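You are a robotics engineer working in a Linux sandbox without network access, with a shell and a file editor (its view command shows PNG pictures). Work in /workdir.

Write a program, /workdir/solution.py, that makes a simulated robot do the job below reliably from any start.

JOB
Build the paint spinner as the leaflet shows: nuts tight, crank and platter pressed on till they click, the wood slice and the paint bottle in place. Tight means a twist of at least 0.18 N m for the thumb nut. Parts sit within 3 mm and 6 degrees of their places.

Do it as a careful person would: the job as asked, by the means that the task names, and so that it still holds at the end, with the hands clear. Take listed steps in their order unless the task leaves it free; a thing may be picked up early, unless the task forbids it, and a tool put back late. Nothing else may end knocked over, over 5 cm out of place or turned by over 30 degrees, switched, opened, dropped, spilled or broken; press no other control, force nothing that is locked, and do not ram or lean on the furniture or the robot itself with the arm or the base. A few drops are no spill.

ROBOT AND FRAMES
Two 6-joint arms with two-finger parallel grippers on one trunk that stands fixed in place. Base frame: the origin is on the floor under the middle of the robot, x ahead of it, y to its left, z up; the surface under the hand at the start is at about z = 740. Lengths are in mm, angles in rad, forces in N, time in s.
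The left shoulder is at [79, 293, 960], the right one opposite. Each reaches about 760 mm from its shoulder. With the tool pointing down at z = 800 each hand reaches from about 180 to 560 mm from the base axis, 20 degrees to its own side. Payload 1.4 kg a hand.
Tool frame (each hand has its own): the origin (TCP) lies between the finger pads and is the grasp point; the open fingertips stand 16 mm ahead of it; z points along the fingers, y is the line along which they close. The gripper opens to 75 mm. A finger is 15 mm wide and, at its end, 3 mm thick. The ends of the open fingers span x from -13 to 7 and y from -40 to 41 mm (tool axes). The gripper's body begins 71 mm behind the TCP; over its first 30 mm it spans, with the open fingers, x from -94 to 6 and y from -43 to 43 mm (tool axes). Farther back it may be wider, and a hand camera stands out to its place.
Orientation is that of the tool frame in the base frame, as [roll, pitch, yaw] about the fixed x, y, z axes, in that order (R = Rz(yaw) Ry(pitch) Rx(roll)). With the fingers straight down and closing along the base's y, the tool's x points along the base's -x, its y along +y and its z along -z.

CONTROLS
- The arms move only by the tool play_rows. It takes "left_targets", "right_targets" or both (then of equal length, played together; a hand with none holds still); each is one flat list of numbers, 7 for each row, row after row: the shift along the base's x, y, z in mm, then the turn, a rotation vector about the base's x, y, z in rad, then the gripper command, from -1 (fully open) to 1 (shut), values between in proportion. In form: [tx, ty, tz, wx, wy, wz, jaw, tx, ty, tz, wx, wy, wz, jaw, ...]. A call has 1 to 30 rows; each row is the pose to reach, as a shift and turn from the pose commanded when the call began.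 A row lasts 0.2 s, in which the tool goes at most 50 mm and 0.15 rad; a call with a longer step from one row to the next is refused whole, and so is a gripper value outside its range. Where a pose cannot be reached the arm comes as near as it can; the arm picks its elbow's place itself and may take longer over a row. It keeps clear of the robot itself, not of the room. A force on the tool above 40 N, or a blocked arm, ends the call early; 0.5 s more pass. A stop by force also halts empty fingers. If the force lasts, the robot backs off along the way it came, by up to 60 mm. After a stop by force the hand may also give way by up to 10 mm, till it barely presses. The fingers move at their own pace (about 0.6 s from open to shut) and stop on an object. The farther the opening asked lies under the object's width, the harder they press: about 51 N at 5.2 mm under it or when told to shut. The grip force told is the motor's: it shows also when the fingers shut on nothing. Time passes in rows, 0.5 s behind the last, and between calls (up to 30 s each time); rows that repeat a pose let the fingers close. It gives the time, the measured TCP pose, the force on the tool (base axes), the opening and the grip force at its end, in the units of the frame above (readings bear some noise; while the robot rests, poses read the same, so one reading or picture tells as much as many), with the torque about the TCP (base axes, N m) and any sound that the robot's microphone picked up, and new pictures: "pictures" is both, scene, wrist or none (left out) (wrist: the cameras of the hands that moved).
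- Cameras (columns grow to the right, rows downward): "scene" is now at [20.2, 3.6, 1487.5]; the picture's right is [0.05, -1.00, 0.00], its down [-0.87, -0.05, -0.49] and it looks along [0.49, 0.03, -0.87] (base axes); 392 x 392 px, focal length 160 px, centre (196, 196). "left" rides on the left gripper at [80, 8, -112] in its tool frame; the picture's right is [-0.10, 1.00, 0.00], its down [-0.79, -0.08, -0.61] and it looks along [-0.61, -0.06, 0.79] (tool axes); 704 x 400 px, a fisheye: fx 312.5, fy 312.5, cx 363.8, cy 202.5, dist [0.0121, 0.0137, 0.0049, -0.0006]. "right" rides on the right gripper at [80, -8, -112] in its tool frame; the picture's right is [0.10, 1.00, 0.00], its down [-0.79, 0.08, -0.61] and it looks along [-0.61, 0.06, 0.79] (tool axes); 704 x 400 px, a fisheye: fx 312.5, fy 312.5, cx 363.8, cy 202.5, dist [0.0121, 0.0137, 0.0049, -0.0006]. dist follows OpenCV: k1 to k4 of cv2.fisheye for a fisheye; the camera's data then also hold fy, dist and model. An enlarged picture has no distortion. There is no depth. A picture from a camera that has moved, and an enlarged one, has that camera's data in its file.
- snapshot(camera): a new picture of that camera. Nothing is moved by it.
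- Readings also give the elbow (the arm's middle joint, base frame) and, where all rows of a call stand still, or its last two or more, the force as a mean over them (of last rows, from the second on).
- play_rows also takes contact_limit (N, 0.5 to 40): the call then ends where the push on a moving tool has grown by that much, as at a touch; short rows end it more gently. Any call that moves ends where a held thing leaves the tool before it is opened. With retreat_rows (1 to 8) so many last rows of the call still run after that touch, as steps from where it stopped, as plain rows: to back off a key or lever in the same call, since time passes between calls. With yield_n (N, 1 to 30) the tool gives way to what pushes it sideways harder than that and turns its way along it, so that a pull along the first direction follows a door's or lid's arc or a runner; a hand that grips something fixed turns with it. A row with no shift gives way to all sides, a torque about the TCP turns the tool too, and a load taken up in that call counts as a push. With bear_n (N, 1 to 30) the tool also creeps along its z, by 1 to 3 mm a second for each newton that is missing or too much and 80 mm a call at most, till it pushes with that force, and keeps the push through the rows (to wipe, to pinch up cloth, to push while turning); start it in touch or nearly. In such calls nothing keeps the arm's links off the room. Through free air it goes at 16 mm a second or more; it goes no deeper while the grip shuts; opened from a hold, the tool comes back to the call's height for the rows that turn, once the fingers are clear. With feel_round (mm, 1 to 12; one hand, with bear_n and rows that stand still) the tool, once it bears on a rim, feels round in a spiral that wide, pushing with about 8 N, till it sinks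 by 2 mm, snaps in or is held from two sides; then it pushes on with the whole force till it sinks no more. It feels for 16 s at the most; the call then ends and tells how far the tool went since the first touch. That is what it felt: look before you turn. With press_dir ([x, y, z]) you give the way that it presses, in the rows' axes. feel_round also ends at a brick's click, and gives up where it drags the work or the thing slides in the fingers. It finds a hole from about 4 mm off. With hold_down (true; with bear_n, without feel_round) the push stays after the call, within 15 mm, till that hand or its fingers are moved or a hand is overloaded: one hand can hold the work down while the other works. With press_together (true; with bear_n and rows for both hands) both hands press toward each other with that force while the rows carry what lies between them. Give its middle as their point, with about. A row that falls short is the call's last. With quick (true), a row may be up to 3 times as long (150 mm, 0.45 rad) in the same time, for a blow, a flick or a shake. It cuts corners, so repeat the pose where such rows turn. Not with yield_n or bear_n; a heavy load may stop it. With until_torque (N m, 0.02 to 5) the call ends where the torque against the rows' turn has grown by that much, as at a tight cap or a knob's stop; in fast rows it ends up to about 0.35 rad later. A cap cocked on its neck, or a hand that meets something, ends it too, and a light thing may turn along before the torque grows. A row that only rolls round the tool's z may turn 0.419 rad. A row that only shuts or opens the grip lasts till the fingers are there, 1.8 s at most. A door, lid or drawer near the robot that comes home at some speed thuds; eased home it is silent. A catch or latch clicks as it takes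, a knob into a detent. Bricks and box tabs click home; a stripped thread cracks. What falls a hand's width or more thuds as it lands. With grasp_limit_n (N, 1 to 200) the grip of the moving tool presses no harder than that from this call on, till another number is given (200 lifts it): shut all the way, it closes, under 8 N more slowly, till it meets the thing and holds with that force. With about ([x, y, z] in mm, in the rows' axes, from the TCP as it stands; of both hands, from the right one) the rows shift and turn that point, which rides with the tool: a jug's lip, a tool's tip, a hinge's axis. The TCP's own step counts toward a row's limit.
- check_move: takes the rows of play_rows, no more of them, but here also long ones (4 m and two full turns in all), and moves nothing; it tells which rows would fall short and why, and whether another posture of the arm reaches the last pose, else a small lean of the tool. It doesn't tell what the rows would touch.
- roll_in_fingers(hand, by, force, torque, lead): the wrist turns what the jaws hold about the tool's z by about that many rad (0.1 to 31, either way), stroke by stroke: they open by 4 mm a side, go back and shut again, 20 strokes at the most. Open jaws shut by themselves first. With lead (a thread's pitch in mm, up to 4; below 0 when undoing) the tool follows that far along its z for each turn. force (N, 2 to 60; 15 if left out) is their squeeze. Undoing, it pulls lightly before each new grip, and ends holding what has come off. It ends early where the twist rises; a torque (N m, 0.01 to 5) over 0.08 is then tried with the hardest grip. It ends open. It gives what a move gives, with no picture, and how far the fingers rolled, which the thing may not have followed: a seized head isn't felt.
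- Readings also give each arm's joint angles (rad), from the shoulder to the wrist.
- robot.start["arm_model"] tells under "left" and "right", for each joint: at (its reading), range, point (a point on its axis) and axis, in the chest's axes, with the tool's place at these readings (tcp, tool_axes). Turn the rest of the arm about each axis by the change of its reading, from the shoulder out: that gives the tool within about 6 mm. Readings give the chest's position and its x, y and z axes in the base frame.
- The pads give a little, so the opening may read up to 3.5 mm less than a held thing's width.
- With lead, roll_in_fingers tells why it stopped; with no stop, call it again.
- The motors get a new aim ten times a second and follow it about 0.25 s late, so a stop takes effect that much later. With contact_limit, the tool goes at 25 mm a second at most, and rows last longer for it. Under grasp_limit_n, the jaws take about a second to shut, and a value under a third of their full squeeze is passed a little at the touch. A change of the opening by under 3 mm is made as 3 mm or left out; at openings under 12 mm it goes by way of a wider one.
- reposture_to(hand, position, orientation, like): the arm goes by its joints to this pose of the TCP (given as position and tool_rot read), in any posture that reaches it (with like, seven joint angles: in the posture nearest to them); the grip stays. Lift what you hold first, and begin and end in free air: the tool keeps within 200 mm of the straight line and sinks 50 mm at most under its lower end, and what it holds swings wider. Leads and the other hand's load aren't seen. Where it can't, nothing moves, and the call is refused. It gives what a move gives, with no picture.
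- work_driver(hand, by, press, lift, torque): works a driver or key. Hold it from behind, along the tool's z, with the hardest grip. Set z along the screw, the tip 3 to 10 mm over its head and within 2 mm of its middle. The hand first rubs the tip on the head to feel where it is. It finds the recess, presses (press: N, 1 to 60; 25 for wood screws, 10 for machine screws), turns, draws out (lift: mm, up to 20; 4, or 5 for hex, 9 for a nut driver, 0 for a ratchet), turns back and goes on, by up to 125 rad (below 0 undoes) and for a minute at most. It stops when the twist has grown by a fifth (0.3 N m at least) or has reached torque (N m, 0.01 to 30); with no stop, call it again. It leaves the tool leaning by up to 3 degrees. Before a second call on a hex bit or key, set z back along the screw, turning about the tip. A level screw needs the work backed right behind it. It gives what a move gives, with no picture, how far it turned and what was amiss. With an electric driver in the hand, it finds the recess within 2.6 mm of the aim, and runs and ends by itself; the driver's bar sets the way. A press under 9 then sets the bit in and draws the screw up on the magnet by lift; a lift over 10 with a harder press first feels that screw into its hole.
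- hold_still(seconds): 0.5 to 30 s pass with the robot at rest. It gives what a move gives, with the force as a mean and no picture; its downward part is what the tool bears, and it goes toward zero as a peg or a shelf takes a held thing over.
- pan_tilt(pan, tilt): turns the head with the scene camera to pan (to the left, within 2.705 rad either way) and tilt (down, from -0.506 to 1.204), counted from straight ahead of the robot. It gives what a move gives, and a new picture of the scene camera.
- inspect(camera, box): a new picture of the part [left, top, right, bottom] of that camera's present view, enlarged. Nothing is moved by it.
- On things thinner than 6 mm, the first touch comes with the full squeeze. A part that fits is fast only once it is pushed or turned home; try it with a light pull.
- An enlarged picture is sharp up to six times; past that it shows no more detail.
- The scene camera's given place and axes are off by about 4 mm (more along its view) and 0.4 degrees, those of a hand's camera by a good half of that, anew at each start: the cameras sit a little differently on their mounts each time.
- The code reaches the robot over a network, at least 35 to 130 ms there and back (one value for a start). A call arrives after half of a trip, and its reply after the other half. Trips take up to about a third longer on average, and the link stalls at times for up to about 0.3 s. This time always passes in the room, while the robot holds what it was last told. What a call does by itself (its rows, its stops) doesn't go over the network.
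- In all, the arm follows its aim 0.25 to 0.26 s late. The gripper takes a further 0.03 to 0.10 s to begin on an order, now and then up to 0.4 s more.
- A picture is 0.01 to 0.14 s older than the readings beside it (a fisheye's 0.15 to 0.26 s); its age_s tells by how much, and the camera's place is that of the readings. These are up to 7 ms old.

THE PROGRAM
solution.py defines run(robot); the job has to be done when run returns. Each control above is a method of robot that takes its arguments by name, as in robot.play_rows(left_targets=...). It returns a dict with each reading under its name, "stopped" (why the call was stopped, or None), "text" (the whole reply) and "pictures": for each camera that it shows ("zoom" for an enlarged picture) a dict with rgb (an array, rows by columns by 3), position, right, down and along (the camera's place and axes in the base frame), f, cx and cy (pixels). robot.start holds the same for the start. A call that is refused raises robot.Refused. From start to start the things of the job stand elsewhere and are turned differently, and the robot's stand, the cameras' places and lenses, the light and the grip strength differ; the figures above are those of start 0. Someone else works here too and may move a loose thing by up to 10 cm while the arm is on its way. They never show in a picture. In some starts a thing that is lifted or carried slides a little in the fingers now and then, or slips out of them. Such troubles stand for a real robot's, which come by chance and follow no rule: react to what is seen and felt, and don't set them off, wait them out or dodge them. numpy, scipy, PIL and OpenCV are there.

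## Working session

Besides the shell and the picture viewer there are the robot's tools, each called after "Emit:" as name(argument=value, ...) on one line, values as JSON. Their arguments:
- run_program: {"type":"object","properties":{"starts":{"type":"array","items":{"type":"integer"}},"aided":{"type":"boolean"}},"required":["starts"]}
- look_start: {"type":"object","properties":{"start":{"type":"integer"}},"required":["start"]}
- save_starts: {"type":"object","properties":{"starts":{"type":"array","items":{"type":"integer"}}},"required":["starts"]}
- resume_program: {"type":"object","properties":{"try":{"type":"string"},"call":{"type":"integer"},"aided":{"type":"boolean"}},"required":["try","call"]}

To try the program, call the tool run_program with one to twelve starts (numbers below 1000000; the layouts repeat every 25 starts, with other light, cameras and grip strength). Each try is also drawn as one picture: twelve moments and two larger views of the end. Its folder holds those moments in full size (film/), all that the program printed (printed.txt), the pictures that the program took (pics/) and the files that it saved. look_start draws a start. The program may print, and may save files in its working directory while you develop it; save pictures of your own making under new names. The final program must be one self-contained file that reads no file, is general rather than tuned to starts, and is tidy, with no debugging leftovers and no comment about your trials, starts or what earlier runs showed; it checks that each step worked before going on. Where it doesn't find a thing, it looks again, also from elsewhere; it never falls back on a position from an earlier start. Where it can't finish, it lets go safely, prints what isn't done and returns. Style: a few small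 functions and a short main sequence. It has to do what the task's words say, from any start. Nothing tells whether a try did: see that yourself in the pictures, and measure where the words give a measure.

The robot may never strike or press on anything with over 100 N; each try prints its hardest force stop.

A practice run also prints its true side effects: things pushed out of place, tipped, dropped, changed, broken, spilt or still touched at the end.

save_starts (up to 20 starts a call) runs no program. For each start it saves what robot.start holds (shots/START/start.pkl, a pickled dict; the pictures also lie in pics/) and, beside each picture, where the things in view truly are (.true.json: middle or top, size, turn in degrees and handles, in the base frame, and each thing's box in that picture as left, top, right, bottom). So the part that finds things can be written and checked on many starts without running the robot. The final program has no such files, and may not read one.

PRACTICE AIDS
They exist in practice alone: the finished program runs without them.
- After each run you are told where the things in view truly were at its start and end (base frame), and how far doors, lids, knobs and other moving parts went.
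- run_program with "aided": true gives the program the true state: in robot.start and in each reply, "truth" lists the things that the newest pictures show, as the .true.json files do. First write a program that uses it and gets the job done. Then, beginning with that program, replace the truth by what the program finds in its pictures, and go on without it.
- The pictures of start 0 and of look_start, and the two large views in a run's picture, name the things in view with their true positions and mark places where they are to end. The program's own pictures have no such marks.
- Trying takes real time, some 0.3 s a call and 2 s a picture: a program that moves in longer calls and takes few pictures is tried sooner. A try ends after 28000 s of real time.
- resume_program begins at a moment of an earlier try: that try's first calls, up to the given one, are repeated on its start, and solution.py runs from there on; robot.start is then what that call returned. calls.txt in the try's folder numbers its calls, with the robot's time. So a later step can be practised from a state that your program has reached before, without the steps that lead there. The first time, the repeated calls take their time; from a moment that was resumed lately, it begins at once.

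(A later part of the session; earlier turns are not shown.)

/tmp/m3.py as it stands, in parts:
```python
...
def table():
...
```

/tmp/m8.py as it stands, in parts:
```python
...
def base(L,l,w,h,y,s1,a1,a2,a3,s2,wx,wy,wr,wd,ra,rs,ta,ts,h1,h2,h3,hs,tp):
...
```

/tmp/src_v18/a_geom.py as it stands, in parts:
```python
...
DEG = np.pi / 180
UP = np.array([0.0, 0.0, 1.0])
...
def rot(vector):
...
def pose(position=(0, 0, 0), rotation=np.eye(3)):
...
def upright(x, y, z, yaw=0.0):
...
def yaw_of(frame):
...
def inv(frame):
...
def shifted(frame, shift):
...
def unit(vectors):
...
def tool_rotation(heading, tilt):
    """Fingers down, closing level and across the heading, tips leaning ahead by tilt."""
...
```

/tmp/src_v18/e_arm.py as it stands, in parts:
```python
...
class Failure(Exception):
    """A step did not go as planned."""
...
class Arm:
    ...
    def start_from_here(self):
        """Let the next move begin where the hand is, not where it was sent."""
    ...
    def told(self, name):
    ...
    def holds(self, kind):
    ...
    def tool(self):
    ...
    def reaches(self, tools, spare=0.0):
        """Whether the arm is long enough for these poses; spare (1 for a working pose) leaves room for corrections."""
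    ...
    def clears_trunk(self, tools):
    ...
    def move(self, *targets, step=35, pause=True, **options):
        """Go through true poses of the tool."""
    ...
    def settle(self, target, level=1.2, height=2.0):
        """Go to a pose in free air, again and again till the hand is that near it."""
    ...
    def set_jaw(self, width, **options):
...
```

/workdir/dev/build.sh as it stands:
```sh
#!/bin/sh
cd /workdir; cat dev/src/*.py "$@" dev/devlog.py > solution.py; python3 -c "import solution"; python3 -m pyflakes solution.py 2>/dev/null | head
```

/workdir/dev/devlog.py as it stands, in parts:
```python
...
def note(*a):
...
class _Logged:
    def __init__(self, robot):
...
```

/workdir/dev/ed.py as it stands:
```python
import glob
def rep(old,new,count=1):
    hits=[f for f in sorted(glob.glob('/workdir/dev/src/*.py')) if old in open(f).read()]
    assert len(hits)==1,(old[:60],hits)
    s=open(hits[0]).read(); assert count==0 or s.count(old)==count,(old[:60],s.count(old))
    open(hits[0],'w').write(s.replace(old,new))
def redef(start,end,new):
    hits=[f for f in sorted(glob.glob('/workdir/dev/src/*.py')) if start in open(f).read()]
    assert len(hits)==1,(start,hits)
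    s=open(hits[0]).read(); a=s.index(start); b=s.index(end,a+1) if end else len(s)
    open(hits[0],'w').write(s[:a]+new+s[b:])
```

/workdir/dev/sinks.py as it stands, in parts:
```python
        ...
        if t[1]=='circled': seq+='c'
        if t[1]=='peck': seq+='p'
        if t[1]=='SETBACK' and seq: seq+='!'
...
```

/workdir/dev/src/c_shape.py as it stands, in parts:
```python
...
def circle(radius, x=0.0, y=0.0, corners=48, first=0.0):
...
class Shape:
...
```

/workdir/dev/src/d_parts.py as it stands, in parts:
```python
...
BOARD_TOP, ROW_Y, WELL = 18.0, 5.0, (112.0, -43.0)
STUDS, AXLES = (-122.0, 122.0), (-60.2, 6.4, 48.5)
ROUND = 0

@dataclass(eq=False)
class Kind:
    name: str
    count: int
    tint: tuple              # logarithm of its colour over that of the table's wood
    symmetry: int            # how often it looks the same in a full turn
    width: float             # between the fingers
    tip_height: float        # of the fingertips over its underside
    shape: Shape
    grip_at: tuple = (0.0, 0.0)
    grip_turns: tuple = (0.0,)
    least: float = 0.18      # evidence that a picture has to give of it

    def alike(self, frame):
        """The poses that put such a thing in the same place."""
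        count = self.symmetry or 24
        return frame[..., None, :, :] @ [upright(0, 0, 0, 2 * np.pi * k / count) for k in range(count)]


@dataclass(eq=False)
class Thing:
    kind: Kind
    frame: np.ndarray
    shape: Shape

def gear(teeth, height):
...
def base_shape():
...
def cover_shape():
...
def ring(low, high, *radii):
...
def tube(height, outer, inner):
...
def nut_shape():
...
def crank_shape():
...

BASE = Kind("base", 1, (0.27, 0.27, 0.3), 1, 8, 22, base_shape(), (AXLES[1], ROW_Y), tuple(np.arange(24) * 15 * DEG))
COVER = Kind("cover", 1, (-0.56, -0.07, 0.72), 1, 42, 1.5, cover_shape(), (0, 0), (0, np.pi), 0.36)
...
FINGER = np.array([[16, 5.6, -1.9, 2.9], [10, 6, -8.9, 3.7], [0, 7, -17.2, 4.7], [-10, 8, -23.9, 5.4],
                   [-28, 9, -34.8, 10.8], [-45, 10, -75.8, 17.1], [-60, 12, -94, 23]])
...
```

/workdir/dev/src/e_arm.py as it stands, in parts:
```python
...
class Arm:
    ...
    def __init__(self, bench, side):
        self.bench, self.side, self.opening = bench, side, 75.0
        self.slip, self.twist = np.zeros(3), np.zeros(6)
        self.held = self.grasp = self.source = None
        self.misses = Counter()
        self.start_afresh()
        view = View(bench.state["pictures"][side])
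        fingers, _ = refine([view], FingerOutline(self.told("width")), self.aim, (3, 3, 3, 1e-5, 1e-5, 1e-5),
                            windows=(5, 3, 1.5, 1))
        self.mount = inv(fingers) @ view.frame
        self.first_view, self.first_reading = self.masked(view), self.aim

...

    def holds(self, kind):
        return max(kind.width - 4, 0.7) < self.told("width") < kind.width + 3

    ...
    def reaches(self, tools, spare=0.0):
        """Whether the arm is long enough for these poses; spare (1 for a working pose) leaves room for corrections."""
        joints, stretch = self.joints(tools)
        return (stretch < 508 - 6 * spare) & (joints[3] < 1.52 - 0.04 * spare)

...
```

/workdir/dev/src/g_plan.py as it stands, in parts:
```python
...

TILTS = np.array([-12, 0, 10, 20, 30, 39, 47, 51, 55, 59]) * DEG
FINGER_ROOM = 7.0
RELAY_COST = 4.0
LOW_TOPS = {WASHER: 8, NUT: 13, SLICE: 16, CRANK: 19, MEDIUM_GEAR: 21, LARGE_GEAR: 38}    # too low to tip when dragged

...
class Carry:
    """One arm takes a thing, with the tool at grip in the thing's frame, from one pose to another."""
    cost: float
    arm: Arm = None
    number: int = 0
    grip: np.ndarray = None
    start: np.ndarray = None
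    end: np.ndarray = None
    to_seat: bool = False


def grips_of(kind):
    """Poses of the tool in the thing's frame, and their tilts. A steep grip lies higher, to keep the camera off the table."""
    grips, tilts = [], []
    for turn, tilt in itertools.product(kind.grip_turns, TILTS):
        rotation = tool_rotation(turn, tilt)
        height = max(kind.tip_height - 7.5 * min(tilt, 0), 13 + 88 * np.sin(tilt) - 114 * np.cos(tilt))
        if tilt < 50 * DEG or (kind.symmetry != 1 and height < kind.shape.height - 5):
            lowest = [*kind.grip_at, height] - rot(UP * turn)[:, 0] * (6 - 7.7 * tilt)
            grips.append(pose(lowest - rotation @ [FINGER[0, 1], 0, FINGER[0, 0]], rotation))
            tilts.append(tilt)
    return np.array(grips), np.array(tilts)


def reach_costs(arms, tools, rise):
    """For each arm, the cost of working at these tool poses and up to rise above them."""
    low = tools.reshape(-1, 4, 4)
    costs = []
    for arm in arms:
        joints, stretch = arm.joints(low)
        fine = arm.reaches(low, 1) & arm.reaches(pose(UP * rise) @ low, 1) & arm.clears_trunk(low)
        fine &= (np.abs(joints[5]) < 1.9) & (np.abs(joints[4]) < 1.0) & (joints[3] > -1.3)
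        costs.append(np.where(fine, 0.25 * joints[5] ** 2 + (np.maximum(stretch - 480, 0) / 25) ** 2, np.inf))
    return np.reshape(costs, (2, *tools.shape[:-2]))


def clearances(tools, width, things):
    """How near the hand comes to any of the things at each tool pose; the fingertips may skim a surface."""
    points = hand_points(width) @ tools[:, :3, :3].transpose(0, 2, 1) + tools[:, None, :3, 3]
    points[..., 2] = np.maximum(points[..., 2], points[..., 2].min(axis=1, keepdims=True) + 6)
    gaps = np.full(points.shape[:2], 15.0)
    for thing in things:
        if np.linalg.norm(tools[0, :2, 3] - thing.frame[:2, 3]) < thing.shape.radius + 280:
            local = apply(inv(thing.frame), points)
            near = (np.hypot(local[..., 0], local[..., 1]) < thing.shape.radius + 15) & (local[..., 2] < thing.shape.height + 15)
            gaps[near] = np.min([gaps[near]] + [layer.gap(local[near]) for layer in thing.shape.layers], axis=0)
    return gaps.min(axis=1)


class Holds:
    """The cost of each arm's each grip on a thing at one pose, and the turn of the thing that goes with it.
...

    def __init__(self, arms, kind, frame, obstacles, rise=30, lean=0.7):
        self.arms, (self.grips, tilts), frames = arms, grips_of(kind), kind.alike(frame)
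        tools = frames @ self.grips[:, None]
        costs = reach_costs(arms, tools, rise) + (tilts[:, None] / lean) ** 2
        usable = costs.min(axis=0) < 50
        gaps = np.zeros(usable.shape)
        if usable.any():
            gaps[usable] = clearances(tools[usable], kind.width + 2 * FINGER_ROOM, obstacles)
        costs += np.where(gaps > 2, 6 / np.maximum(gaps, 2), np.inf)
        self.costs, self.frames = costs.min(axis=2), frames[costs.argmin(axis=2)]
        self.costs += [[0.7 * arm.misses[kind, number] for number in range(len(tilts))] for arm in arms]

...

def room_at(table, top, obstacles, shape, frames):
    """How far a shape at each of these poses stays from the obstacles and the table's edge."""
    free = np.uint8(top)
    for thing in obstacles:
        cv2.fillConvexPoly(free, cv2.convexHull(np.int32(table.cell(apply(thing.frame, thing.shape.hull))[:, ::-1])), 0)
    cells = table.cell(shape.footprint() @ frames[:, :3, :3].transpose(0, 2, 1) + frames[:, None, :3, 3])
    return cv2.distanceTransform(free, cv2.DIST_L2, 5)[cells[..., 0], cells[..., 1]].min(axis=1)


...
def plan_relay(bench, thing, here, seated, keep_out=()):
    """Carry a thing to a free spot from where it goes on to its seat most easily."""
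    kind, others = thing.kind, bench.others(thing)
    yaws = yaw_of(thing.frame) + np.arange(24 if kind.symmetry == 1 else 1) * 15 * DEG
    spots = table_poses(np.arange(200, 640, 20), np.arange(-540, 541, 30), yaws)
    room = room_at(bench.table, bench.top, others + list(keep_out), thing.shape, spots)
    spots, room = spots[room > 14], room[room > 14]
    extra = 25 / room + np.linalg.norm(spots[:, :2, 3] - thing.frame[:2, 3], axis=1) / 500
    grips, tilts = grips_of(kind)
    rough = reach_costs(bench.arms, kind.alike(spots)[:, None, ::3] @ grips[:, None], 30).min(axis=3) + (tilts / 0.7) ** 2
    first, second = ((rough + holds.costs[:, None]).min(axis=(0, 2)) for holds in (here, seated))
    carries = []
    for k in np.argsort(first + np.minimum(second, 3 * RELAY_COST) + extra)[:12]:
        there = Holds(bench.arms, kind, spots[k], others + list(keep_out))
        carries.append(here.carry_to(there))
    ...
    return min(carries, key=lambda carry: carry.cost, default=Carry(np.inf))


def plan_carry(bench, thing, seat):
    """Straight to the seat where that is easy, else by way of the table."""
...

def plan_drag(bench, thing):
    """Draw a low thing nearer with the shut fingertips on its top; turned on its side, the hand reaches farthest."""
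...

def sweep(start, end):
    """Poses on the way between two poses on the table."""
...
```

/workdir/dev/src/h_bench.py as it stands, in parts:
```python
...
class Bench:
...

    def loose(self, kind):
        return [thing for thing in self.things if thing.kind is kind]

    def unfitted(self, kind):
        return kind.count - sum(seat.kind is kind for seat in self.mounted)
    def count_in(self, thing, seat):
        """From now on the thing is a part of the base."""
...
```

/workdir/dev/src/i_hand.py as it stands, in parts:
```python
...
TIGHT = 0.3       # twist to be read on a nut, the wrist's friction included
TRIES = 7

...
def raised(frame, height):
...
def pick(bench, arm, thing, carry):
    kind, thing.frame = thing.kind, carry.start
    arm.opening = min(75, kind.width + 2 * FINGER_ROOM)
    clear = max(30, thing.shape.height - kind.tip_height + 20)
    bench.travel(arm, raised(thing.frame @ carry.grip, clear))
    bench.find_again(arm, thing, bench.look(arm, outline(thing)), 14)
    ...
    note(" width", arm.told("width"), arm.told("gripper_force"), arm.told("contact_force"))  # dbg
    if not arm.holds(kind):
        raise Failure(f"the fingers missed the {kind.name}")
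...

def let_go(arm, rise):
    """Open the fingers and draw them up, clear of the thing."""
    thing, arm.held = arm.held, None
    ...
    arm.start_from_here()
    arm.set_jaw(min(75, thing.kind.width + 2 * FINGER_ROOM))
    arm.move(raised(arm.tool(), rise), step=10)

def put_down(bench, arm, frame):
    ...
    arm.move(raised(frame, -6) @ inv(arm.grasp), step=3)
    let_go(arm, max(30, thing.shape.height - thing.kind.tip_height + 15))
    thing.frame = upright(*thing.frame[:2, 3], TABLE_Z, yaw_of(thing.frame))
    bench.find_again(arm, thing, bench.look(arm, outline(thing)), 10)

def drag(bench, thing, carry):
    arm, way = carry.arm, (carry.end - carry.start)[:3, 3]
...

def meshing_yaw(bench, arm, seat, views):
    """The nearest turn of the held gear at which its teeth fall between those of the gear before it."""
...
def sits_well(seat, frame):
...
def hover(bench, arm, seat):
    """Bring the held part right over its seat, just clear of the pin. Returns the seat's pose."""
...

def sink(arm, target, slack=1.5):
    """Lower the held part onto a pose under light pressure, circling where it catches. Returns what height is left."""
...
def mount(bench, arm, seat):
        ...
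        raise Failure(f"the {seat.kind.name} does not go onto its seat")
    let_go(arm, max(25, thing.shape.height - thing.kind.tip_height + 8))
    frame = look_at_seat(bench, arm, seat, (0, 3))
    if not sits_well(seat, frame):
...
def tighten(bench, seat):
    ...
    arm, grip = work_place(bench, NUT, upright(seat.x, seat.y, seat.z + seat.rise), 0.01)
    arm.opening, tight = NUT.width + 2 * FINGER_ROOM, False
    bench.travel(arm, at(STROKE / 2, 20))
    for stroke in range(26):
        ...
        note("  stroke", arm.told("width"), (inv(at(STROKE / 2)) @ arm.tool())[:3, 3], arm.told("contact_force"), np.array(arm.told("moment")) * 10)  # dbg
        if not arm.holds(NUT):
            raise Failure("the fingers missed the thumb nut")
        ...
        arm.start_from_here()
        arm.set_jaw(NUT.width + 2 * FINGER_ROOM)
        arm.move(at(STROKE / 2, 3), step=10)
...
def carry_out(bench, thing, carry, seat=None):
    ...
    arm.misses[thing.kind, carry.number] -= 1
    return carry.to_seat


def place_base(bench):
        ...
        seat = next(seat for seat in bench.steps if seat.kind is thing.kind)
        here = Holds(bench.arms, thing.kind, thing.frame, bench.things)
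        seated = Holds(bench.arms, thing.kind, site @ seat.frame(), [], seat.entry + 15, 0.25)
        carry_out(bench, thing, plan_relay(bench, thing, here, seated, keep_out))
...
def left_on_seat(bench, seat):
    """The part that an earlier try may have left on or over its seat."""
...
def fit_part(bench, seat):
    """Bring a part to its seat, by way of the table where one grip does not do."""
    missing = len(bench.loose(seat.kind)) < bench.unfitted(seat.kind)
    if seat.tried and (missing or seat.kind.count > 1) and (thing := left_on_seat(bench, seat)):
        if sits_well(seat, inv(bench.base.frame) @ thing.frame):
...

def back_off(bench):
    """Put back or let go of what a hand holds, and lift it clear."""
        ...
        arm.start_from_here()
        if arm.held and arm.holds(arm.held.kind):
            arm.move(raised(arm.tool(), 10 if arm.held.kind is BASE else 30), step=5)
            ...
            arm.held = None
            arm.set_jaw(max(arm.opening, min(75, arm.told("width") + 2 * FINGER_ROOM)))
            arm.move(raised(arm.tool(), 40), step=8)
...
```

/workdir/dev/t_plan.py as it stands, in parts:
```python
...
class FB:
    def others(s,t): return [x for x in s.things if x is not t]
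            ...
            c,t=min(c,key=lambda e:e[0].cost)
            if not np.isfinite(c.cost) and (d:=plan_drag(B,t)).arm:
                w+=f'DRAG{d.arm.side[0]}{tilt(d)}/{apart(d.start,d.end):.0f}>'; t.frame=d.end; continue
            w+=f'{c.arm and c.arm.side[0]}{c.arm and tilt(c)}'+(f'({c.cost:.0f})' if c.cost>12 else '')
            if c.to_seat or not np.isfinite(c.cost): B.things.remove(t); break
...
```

View /tmp/o.png

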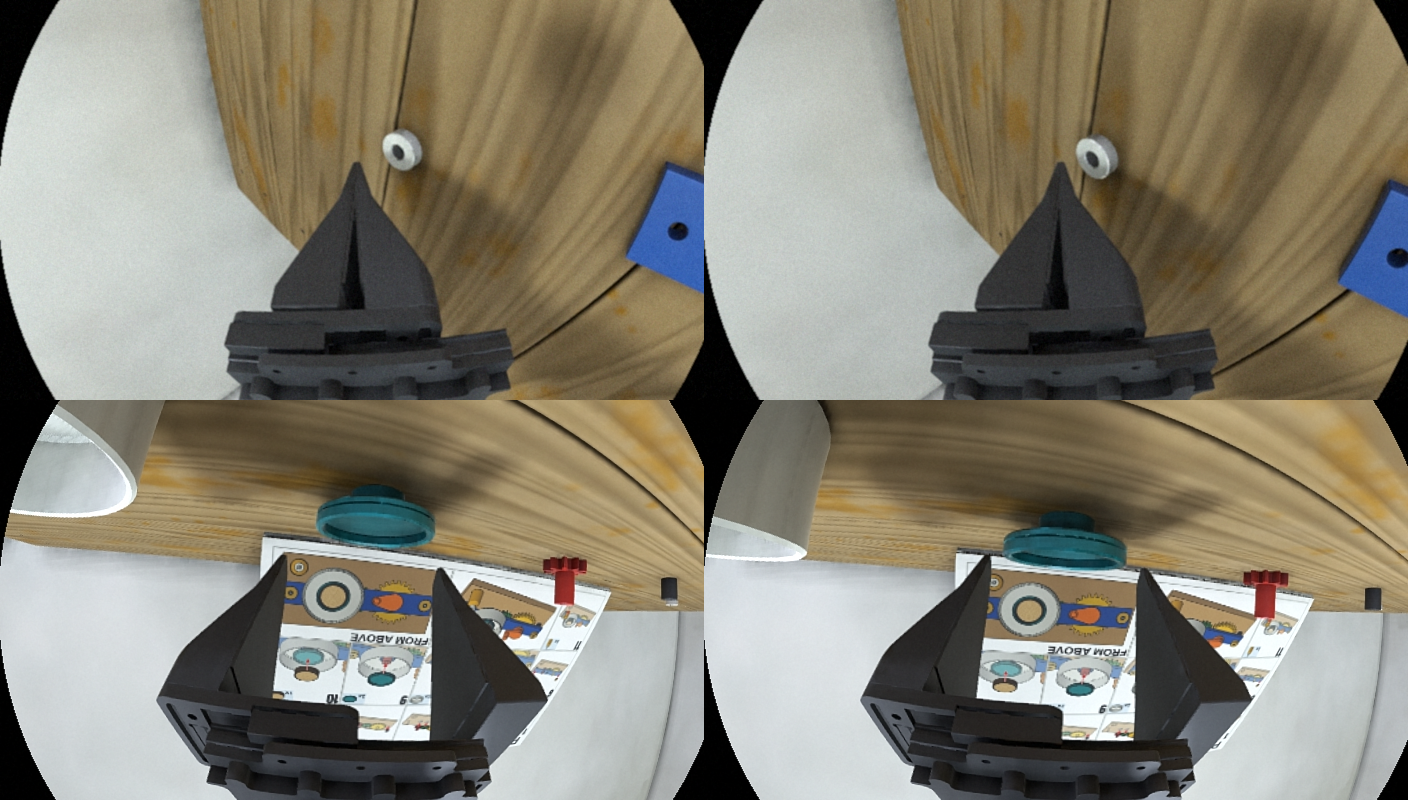

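```bash
cd /workdir; grep -n "\.width\|tip_height\|grip_at\|grip_turns\|holds(" dev/src/*.py | cut -c1-170; cat > /tmp/e.py <<'E'
exec(open('/workdir/dev/ed.py').read())
# ---- no dragging
redef("def plan_drag(bench, thing):","def sweep(start","")
redef("LOW_TOPS = {","\n\n@dataclass","")
redef("def drag(bench, thing, carry):","def meshing_yaw","")
redef('''    missing = len(bench.loose(seat.kind))''','''def back_off''','''    things = bench.loose(seat.kind)
    if seat.tried and len(things) < max(bench.unfitted(seat.kind), seat.kind.count) and (thing := left_on_seat(bench, seat)):
        if sits_well(seat, inv(bench.base.frame) @ thing.frame):
            seat.yaw = yaw_of(inv(bench.base.frame) @ thing.frame)
            return bench.count_in(thing, seat)
        things = [thing]
        bench.things.append(thing)
    if not things:
        raise Failure(f"no {seat.kind.name} is to be seen")
    for _ in range(4):
        carry, thing = min(((plan_carry(bench, thing, seat), thing) for thing in things), key=lambda plan: plan[0].cost)
        carry_out(bench, thing, carry, seat)
        if carry.to_seat:
            return None
    raise Failure(f"the {seat.kind.name} does not come within reach of its seat")


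''')
rep("max(bench.unfitted(seat.kind), seat.kind.count)","seat.kind.count")
rep("    return carry.to_seat\n","")
rep('''    things = bench.loose(seat.kind)
''','''    things = [thing for thing in bench.things if thing.kind is seat.kind]
''')
redef("    def loose(self, kind):","    def unfitted","")
# ---- pinches
redef('''@dataclass(eq=False)
class Kind:''','''    def alike(self''','''@dataclass(eq=False)
class Pinch:
    """A way to take hold of a thing."""
    width: float             # between the fingers
    height: float            # of the fingertips over the thing's underside
    at: tuple = (0.0, 0.0)
    turns: tuple = (0.0,)

    @property
    def opening(self):
        return min(75.0, self.width + 14)


@dataclass(eq=False)
class Kind:
    name: str
    count: int
    tint: tuple              # logarithm of its colour over that of the table's wood
    symmetry: int            # how often it looks the same in a full turn
    shape: Shape
    pinches: list
    least: float = 0.18      # evidence that a picture has to give of it

''')
redef('''BASE = Kind(''','''GEARS = ''','''BASE = Kind("base", 1, (0.27, 0.27, 0.3), 1, base_shape(), [Pinch(8, 22, (AXLES[1], ROW_Y), np.arange(24) * 15 * DEG)])
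COVER = Kind("cover", 1, (-0.56, -0.07, 0.72), 1, cover_shape(), [Pinch(42, 1.5, (0, 0), (0, np.pi))], 0.36)
GUARD = Kind("splash guard", 1, (0.11, 0.29, 0.58), ROUND,
             Shape(ring(1, 34.6, 54, 50.8), ring(0.8, 2.6, 50.8, 15.6)), [Pinch(3, 22, (0, 52.4), (0, np.pi))])
LARGE_GEAR = Kind("large gear", 1, (0.31, 0.29, -0.7), 24, gear(24, 38), [Pinch(18, 15)])
PLATTER = Kind("platter", 1, (-0.86, 0.13, 0.5), ROUND,
               Shape(ring(16.5, 20.5, 28.9, 24.8), ring(13.5, 16.5, 28.9), ring(0.8, 13.5, 13)), [Pinch(58, 10)])
MEDIUM_GEAR = Kind("medium gear", 1, (-0.72, 0, -0.18), 14, gear(14, 21), [Pinch(18, 11.5)])
SLICE = Kind("wood slice", 1, (0.41, 0.44, 0.48), ROUND, Shape(ring(15.6, 16.1, 21.9), ring(0.8, 14.9, 24)), [Pinch(48, 7)])
SMALL_GEAR = Kind("small gear", 1, (-0.17, -1.0, -0.88), 10, gear(10, 38), [Pinch(18, 15)])
CRANK = Kind("crank", 1, (0.44, 0.11, -0.18), 1, crank_shape(),
             [Pinch(36, 4, (0, 0), (0, np.pi)), Pinch(58, 8, (11, 0), (-np.pi / 2, np.pi / 2))])
BOTTLE = Kind("paint bottle", 1, (0.19, 0.07, -1.35), ROUND,
              Shape(ring(1.1, 43.7, 14.1), ring(51.6, 61.8, 8.1), ring(61.8, 77.5, 1.6)), [Pinch(28, 30)])
NUT = Kind("thumb nut", 2, (0.1, 0.05, -0.55), 12, nut_shape(), [Pinch(25.5, 5.5)])
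WASHER = Kind("washer", 3, (0.32, 0.5, 0.8), ROUND, tube(8, 11, 4.35), [Pinch(22, 1.5)])
SLEEVE = Kind("sleeve", 2, (-1.2, -1.05, -0.73), ROUND, tube(22, 9, 3.35), [Pinch(18, 4)])
PUSH_POINT = Kind("point to push on", 0, (), ROUND, Shape(ring(0, 0, 1)), [Pinch(0, 0, (3, 0))])
''')
rep("self.held = self.grasp = self.source = None","self.held = self.pinch = self.grasp = self.source = None")
rep('''    def holds(self, kind):
        return max(kind.width - 4, 0.7) < self.told("width") < kind.width + 3''','''    def holds(self):
        return max(self.pinch.width - 4.5, 0.7) < self.told("width") < self.pinch.width + 3''')
rep("return (stretch < 508 - 6 * spare) &","return (stretch < 514 - 12 * spare) &")
rep("TILTS = np.array([-12, 0, 10, 20, 30, 39, 47, 51, 55, 59]) * DEG\nFINGER_ROOM = 7.0\n","TILTS = np.array([-12, 0, 10, 20, 30, 39, 47, 50, 53, 55, 60]) * DEG\nSTEEP = 48 * DEG\n")
rep('''    number: int = 0
    grip: np.ndarray = None
''','''    number: int = 0
    pinch: Pinch = None
    grip: np.ndarray = None
''')
redef("def grips_of(kind):","def clearances",'''def grips_of(kind):
    """Poses of the tool in the thing's frame, their tilts and their pinches. A steep grip reaches for a far thing:
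    it takes it short of its middle, and high enough to keep the camera off the table."""
    grips = []
    for pinch, tilt in itertools.product(kind.pinches, TILTS):
        height, short = pinch.height - 7.5 * min(tilt, 0), 6 - 7.7 * tilt
        if tilt > STEEP:
            height, short = max(height, 7 + 88 * np.sin(tilt) - 114 * np.cos(tilt)), 3 + 0.12 * pinch.width
            if kind.symmetry == 1 or height > kind.shape.height - 6:
                continue
        for turn in pinch.turns:
            rotation, lowest = tool_rotation(turn, tilt), [*pinch.at, height] - rot(UP * turn)[:, 0] * short
            grips.append((pose(lowest - rotation @ [FINGER[0, 1], 0, FINGER[0, 0]], rotation), tilt, pinch))
    return map(np.array, zip(*grips))


def reach_costs(arms, tools, rise, spare=1.0):
    """For each arm, the cost of working at these tool poses and up to rise above them."""
    low = tools.reshape(-1, 4, 4)
    costs = []
    for arm in arms:
        joints, stretch = arm.joints(low)
        fine = arm.reaches(low, spare) & arm.reaches(pose(UP * rise) @ low, spare) & arm.clears_trunk(low)
        fine &= (np.abs(joints[5]) < 1.9) & (np.abs(joints[4]) < 1.0) & (joints[3] > -1.3)
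        cost = 0.25 * joints[5] ** 2 + (np.maximum(stretch - 480, 0) / 25) ** 2 + np.maximum(stretch - 502, 0)
        costs.append(np.where(fine, cost, np.inf))
    return np.reshape(costs, (2, *tools.shape[:-2]))


''')
redef('''    def __init__(self, arms, kind, frame, obstacles, rise=30''','''def room_at''','''    def __init__(self, arms, kind, frame, obstacles, rise=30, lean=0.7, spare=1.0):
        self.arms, (self.grips, tilts, self.pinches), frames = arms, grips_of(kind), kind.alike(frame)
        tools = frames @ self.grips[:, None]
        costs = reach_costs(arms, tools, rise, spare) + ((tilts / lean) ** 2 + 2 * (tilts > STEEP))[:, None]
        gaps = np.zeros(costs.shape[1:])
        for pinch in kind.pinches:
            usable = (costs.min(axis=0) < 50) & (self.pinches == pinch)[:, None]
            if usable.any():
                gaps[usable] = clearances(tools[usable], pinch.opening, obstacles)
        costs += np.where(gaps > 2, 6 / np.maximum(gaps, 2), np.inf)
        self.costs, self.frames = costs.min(axis=2), frames[costs.argmin(axis=2)]
        self.costs += 1.5 * (self.pinches != kind.pinches[0])
        self.costs += [[0.7 * arm.misses[kind, number] for number in range(len(tilts))] for arm in arms]

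    def carry_to(self, other):
        costs = self.costs + other.costs
        side, k = best = np.unravel_index(costs.argmin(), costs.shape)
        return Carry(costs[best], self.arms[side], k, self.pinches[k], self.grips[k], self.frames[best], other.frames[best])


''')
rep("    grips, tilts = grips_of(kind)\n","    grips, tilts, _ = grips_of(kind)\n")
rep('''    here = Holds(bench.arms, thing.kind, thing.frame, bench.things)
    seated = Holds(bench.arms, thing.kind, bench.base''','''    here = Holds(bench.arms, thing.kind, thing.frame, bench.things, 10, spare=0.1)
    seated = Holds(bench.arms, thing.kind, bench.base''')
rep('''    kind, thing.frame = thing.kind, carry.start
    arm.opening = min(75, kind.width + 2 * FINGER_ROOM)
    clear = max(30, thing.shape.height - kind.tip_height + 20)
''','''    kind, thing.frame, arm.pinch, arm.opening = thing.kind, carry.start, carry.pinch, carry.pinch.opening
    clear = max(30, thing.shape.height - carry.pinch.height + 20)
''')
rep("    if not arm.holds(kind):","    if not arm.holds():")
rep('''def let_go(arm, rise):
    """Open the fingers and draw them up, clear of the thing."""''','''def let_go(arm):
    """Open the fingers and draw them up, clear of the thing."""''')
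rep('''    arm.set_jaw(min(75, thing.kind.width + 2 * FINGER_ROOM))
    arm.move(raised(arm.tool(), rise), step=10)''','''    arm.set_jaw(arm.pinch.opening)
    arm.move(raised(arm.tool(), max(26, thing.shape.height - arm.pinch.height + 12)), step=10)''')
rep("    let_go(arm, max(30, thing.shape.height - thing.kind.tip_height + 15))\n","    let_go(arm)\n")
rep("    let_go(arm, max(25, thing.shape.height - thing.kind.tip_height + 8))\n","    let_go(arm)\n")
rep("    arm.opening, tight = NUT.width + 2 * FINGER_ROOM, False\n","    arm.pinch, tight = NUT.pinches[0], False\n    arm.opening = arm.pinch.opening\n")
rep("        if not arm.holds(NUT):","        if not arm.holds():")
rep("        arm.set_jaw(NUT.width + 2 * FINGER_ROOM)","        arm.set_jaw(arm.pinch.opening)")
rep("if arm.held and arm.holds(arm.held.kind):","if arm.held and arm.holds():")
rep('''arm.told("width") + 2 * FINGER_ROOM)))''','''arm.told("width") + 14)))''')
# ---- insertion
redef("def sink(arm, target, slack=1.5):","    let_go(arm)\n    frame = look_at_seat",'''def offset_from(arm, target):
    return (arm.tool() @ arm.grasp - target)[:3, 3]


def slant_on(bench, arm, target, entry):
    """Tip a held socket so that its low side takes the hub's edge, draw it up against that and stand it upright."""
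    def at(slant, forward, height, side=0.0):
        place = target[:3, 3] + forward * ahead + side * across + height * UP
        return pose(place, rot(np.cross(ahead, UP) * slant) @ target[:3, :3]) @ inv(arm.grasp)

    across = unit(arm.tool()[:3, 1] * [1, 1, 0])
    choices = []
    for ahead in np.cross(across, UP) * [[1], [-1]]:
        tools = np.array([at(SLANT, 0, entry), at(SLANT, 12, entry)])
        gap = clearances(tools, arm.pinch.width, bench.others(arm.held)).min()
        choices.append((min(gap, 6) - 20 * (~arm.reaches(tools, 0.5)).any() - 3 * (~arm.clears_trunk(tools)).any(), ahead))
    ahead = max(choices, key=lambda choice: choice[0])[1]
    arm.settle(at(SLANT, -2.5, entry + 7), 1.2, 3)
    arm.move(at(SLANT, -2.5, entry - 12), step=3)
    note("  slant", ahead, offset_from(arm, target), arm.told("contact_force"))  # dbg
    arm.move(*(at(SLANT, forward, entry - 12, 1.5 * (-1) ** forward) for forward in range(-2, 13)), step=4, pause=False)
    note("  drawn", offset_from(arm, target), arm.told("contact_force"))  # dbg
    arm.move(at(-SLANT / 5, 6, -9), at(0, 0, -8), step=2)
    note("  stood", offset_from(arm, target), arm.told("contact_force"))  # dbg


def sink(arm, target, entry, slack=1.5):
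    """Lower the held part onto a pose under light pressure. Where it lands on the rim, lift it and aim off;
    where it catches, circle."""
    def at(height, shift):
        return shifted(target, (*shift, height)) @ inv(arm.grasp)

    aim, pecks = np.zeros(2), 0
    while (before := offset_from(arm, target)[2]) > slack:
        arm.move(at(max(min(before - 13, entry - 9), -8), aim), step=3)
        *miss, height = offset_from(arm, target)
        note("  sink", offset_from(arm, target), arm.told("contact_force"))  # dbg
        if height > max(slack, entry - 3) and pecks < 2:
            aim, pecks = aim - 0.8 * np.array(miss), pecks + 1
            arm.move(at(entry + 6, aim), step=4)
            note("  peck", offset_from(arm, target), arm.told("contact_force"))  # dbg
        elif height > max(slack, before - 2):
            turns = np.arange(1, 25) * np.pi / 4
            spiral = (1.5 + 0.2 * turns)[:, None] * np.c_[np.cos(turns), np.sin(turns)] + aim - miss
            arm.move(*(at(height - 10, point) for point in spiral), at(height - 10, aim), pause=False)
            note("  circled", offset_from(arm, target), arm.told("contact_force"))  # dbg
            if offset_from(arm, target)[2] > height - 2:
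                break


def mount(bench, arm, seat):
    thing, seat.tried = arm.held, True
    for number in range(6):
        target = hover(bench, arm, seat)
        if seat.kind in (CRANK, PLATTER) and number % 3 < 2:
            slant_on(bench, arm, target, seat.entry)
        else:
            sink(arm, target, seat.entry)
        if offset_from(arm, target)[2] < min(2.5, seat.entry / 2):
            break
        arm.start_from_here()
        arm.move(raised(arm.tool(), 15), step=5)
    else:
        raise Failure(f"the {seat.kind.name} does not go onto its seat")
''')
rep("TRIES = 7","SLANT = 12 * DEG  # of a socket as it is set on its hub\nTRIES = 7")
E
python3 /tmp/e.py; python3 - <<'E'
s=open('/workdir/dev/t_plan.py').read()
a=s.index("            if not np.isfinite(c.cost) and (d:="); b=s.index("            w+=f'{c.arm and c.arm.side[0]}")
open('/workdir/dev/t_plan.py','w').write(s[:a]+s[b:])
s=open('/workdir/dev/sinks.py').read()
s=s.replace("        if t[1]=='peck'","        if t[1]=='slant': seq+='T'\n        if t[1]=='peck'")
open('/workdir/dev/sinks.py','w').write(s)
E
dev/build.sh; (SLIP=-12 python3 dev/t_plan.py 2 4 8 11 14 17 > /tmp/p1.txt &  SLIP=5 python3 dev/t_plan.py 2 4 8 11 14 17 > /tmp/p2.txt; wait); cat /tmp/p1.txt /tmp/p2.txt
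```

```text
dev/src/d_parts.py:17:    tip_height: float        # of the fingertips over its underside
dev/src/d_parts.py:19:    grip_at: tuple = (0.0, 0.0)
dev/src/d_parts.py:20:    grip_turns: tuple = (0.0,)
dev/src/e_arm.py:46:    def holds(self, kind):
dev/src/e_arm.py:47:        return max(kind.width - 4, 0.7) < self.told("width") < kind.width + 3
dev/src/g_plan.py:26:    for turn, tilt in itertools.product(kind.grip_turns, TILTS):
dev/src/g_plan.py:28:        height = max(kind.tip_height - 7.5 * min(tilt, 0), 13 + 88 * np.sin(tilt) - 114 * np.cos(tilt))
dev/src/g_plan.py:30:            lowest = [*kind.grip_at, height] - rot(UP * turn)[:, 0] * (6 - 7.7 * tilt)
dev/src/g_plan.py:72:            gaps[usable] = clearances(tools[usable], kind.width + 2 * FINGER_ROOM, obstacles)
dev/src/i_hand.py:20:    arm.opening = min(75, kind.width + 2 * FINGER_ROOM)
dev/src/i_hand.py:21:    clear = max(30, thing.shape.height - kind.tip_height + 20)
dev/src/i_hand.py:30:    if not arm.holds(kind):
dev/src/i_hand.py:42:    arm.set_jaw(min(75, thing.kind.width + 2 * FINGER_ROOM))
dev/src/i_hand.py:59:    let_go(arm, max(30, thing.shape.height - thing.kind.tip_height + 15))
dev/src/i_hand.py:174:    let_go(arm, max(25, thing.shape.height - thing.kind.tip_height + 8))
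dev/src/i_hand.py:212:    arm.opening, tight = NUT.width + 2 * FINGER_ROOM, False
dev/src/i_hand.py:223:        if not arm.holds(NUT):
dev/src/i_hand.py:232:        arm.set_jaw(NUT.width + 2 * FINGER_ROOM)
dev/src/i_hand.py:328:        if arm.held and arm.holds(arm.held.kind):
2 edge 273: aside cover l0(9) base [-50. -40.] 0 l10(2) was:l0 was:l0 was:l0 gea:l0 gea:l0 gea:l20 sle:l30 sle:l30 cov:l0 nut:l0 nut:r0 cra:r30(13)>l0 gua:r10 pla:? sli:r10 bot:r30 [6s]
4 edge 273: aside cover l0(8) base [-70.   0.] 0 r20(2) was:l0 was:l10 was:l20 gea:l20 gea:r50(16)>r10 gea:l20 sle:l0 sle:l30 cov:l10 nut:r30 nut:r0 cra:r10>l0 gua:r20 pla:? sli:r39>r0 bot:r30 [5s]
8 edge 196: aside washer l0(7) aside cover l0(8) base [-130.  -20.] 0 l20(2) was:l0 was:l0 was:l12(inf) gea:l0 gea:l20 gea:l55(16)>l0 sle:l0 sle:l39>l10 cov:l0 nut:r0>l0 nut:r0 cra:r0>l0 gua:r0 pla:? sli:r0 bot:r30 [9s]
11 edge 228: base [-30. -20.] 0 l10(2) was:l0 was:l0 was:l20 gea:l0 gea:l10 gea:l50(16)>r0 sle:l30 sle:l39>r0 cov:l10 nut:r30 nut:r20 cra:r30 gua:r10 pla:? sli:r0 bot:r39 [6s]
14 edge 261: aside cover l0(9) base [-60. -20.] 0 l10(1) was:l0 was:l0 was:l47>l0 gea:l0 gea:l50(15)>l0 gea:l20 sle:l10 sle:l20 cov:l0 nut:r0 nut:l30 cra:l47>r10 gua:r30 pla:? sli:r30 bot:r0>l0 [9s]
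17 edge 368: aside washer l20(8) aside gear l0(9) aside cover l20(11) base [-140.   80.] 0 r30(2) was:l0 was:l0 was:l47>r0 gea:l47>l0 gea:l0 gea:l20 sle:l20 sle:? cov:l20 nut:r30 nut:r0 cra:r20 gua:r10 pla:r30 sli:r53(25)>r0 bot:r30 [6s]
2 edge 273: base [-20. -40.] 0 l10(1) was:l0 was:l10 was:l0 gea:l0 gea:l0 gea:l20 sle:l20 sle:l30 cov:l10 nut:l0 nut:r0 cra:r20>l0 gua:r10 pla:? sli:r0 bot:r30 [5s]
4 edge 273: aside cover l0(8) base [-50.   0.] 0 r20(2) was:l0 was:l0 was:l20 gea:l20 gea:r47>r10 gea:l20 sle:l0 sle:l30 cov:l10 nut:r30 nut:r0 cra:r0>l0 gua:r0 pla:? sli:r30 bot:r30 [5s]
8 edge 196: aside cover l0(8) base [-90. -20.] -10 l20(2) was:l0 was:l0 was:l50(20)>l0 gea:l0 gea:l12 gea:l50(15)>l0 sle:l0 sle:l39>l10 cov:l0 nut:r0>l0 nut:r0 cra:l30 gua:r10 pla:? sli:r0 bot:r30 [8s]
11 edge 228: base [-20.   0.] 0 l10(1) was:l0 was:l10 was:l20 gea:l0 gea:l0 gea:l47>l10 sle:l20 sle:l30 cov:l0 nut:r30 nut:r10 cra:r20 gua:r10 pla:? sli:r0 bot:r39 [4s]
14 edge 261: base [-10. -80.] 0 l10(1) was:r10 was:l10 was:l47>l0 gea:l12 gea:l47>l0 gea:l20 sle:l30 sle:l0 cov:l0>l10 nut:r0 nut:l30 cra:l12(inf) gua:r20 pla:? sli:r30 bot:r0>l10 [8s]
17 edge 368: aside washer l20(8) aside cover l20(11) base [-130.   60.] 0 r30(2) was:l0 was:l0 was:l47>r0 gea:l47>l10 gea:l20 gea:l30 sle:l12 sle:? cov:l20 nut:r30 nut:r0 cra:r20 gua:r10 pla:r30 sli:r53(16)>r0 bot:r30 [6s]
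```

```bash
cd /workdir; ls; ls dev dev/src runs | head -100; wc -l dev/src/*.py solution.py
```

```text
dev
pics
runs
shots
solution.py
start0
dev:
an1.py
an2.py
an3.py
an4.py
an5.py
an6.py
an7.py
an8.py
build.sh
devlog.py
ed.py
exp2.py
exp3.py
exp4.py
exp5.py
exp6.py
expbase.py
fitshape.py
kin0.py
lib.py
meas.py
mont.py
old_arm.py
prof.py
refit.py
replay.py
rp.py
samples.py
shots.py
sinks.py
src
sv.py
t_mask.py
t_plan.py
t_survey.py

dev/src:
a_geom.py
b_view.py
c_shape.py
d_parts.py
e_arm.py
f_survey.py
g_plan.py
h_bench.py
i_hand.py

runs:
002_start1
003_start1
005_start4
006_start29
006_start4
007_start4
008_start4
009_start16
009_start3
010_start5
011_start5
012_start1
012_start5
013_start1
013_start5
014_start5
015_start1
015_start13
015_start20
015_start5
016_start20
017_start20
018_start100
018_start103
018_start106
018_start107
018_start109
018_start110
018_start112
018_start115
019_start14
019_start17
019_start2
019_start8
   104 dev/src/a_geom.py
   211 dev/src/b_view.py
   199 dev/src/c_shape.py
   178 dev/src/d_parts.py
   156 dev/src/e_arm.py
   107 dev/src/f_survey.py
   179 dev/src/g_plan.py
   155 dev/src/h_bench.py
   394 dev/src/i_hand.py
  1788 solution.py
  3471 total
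```

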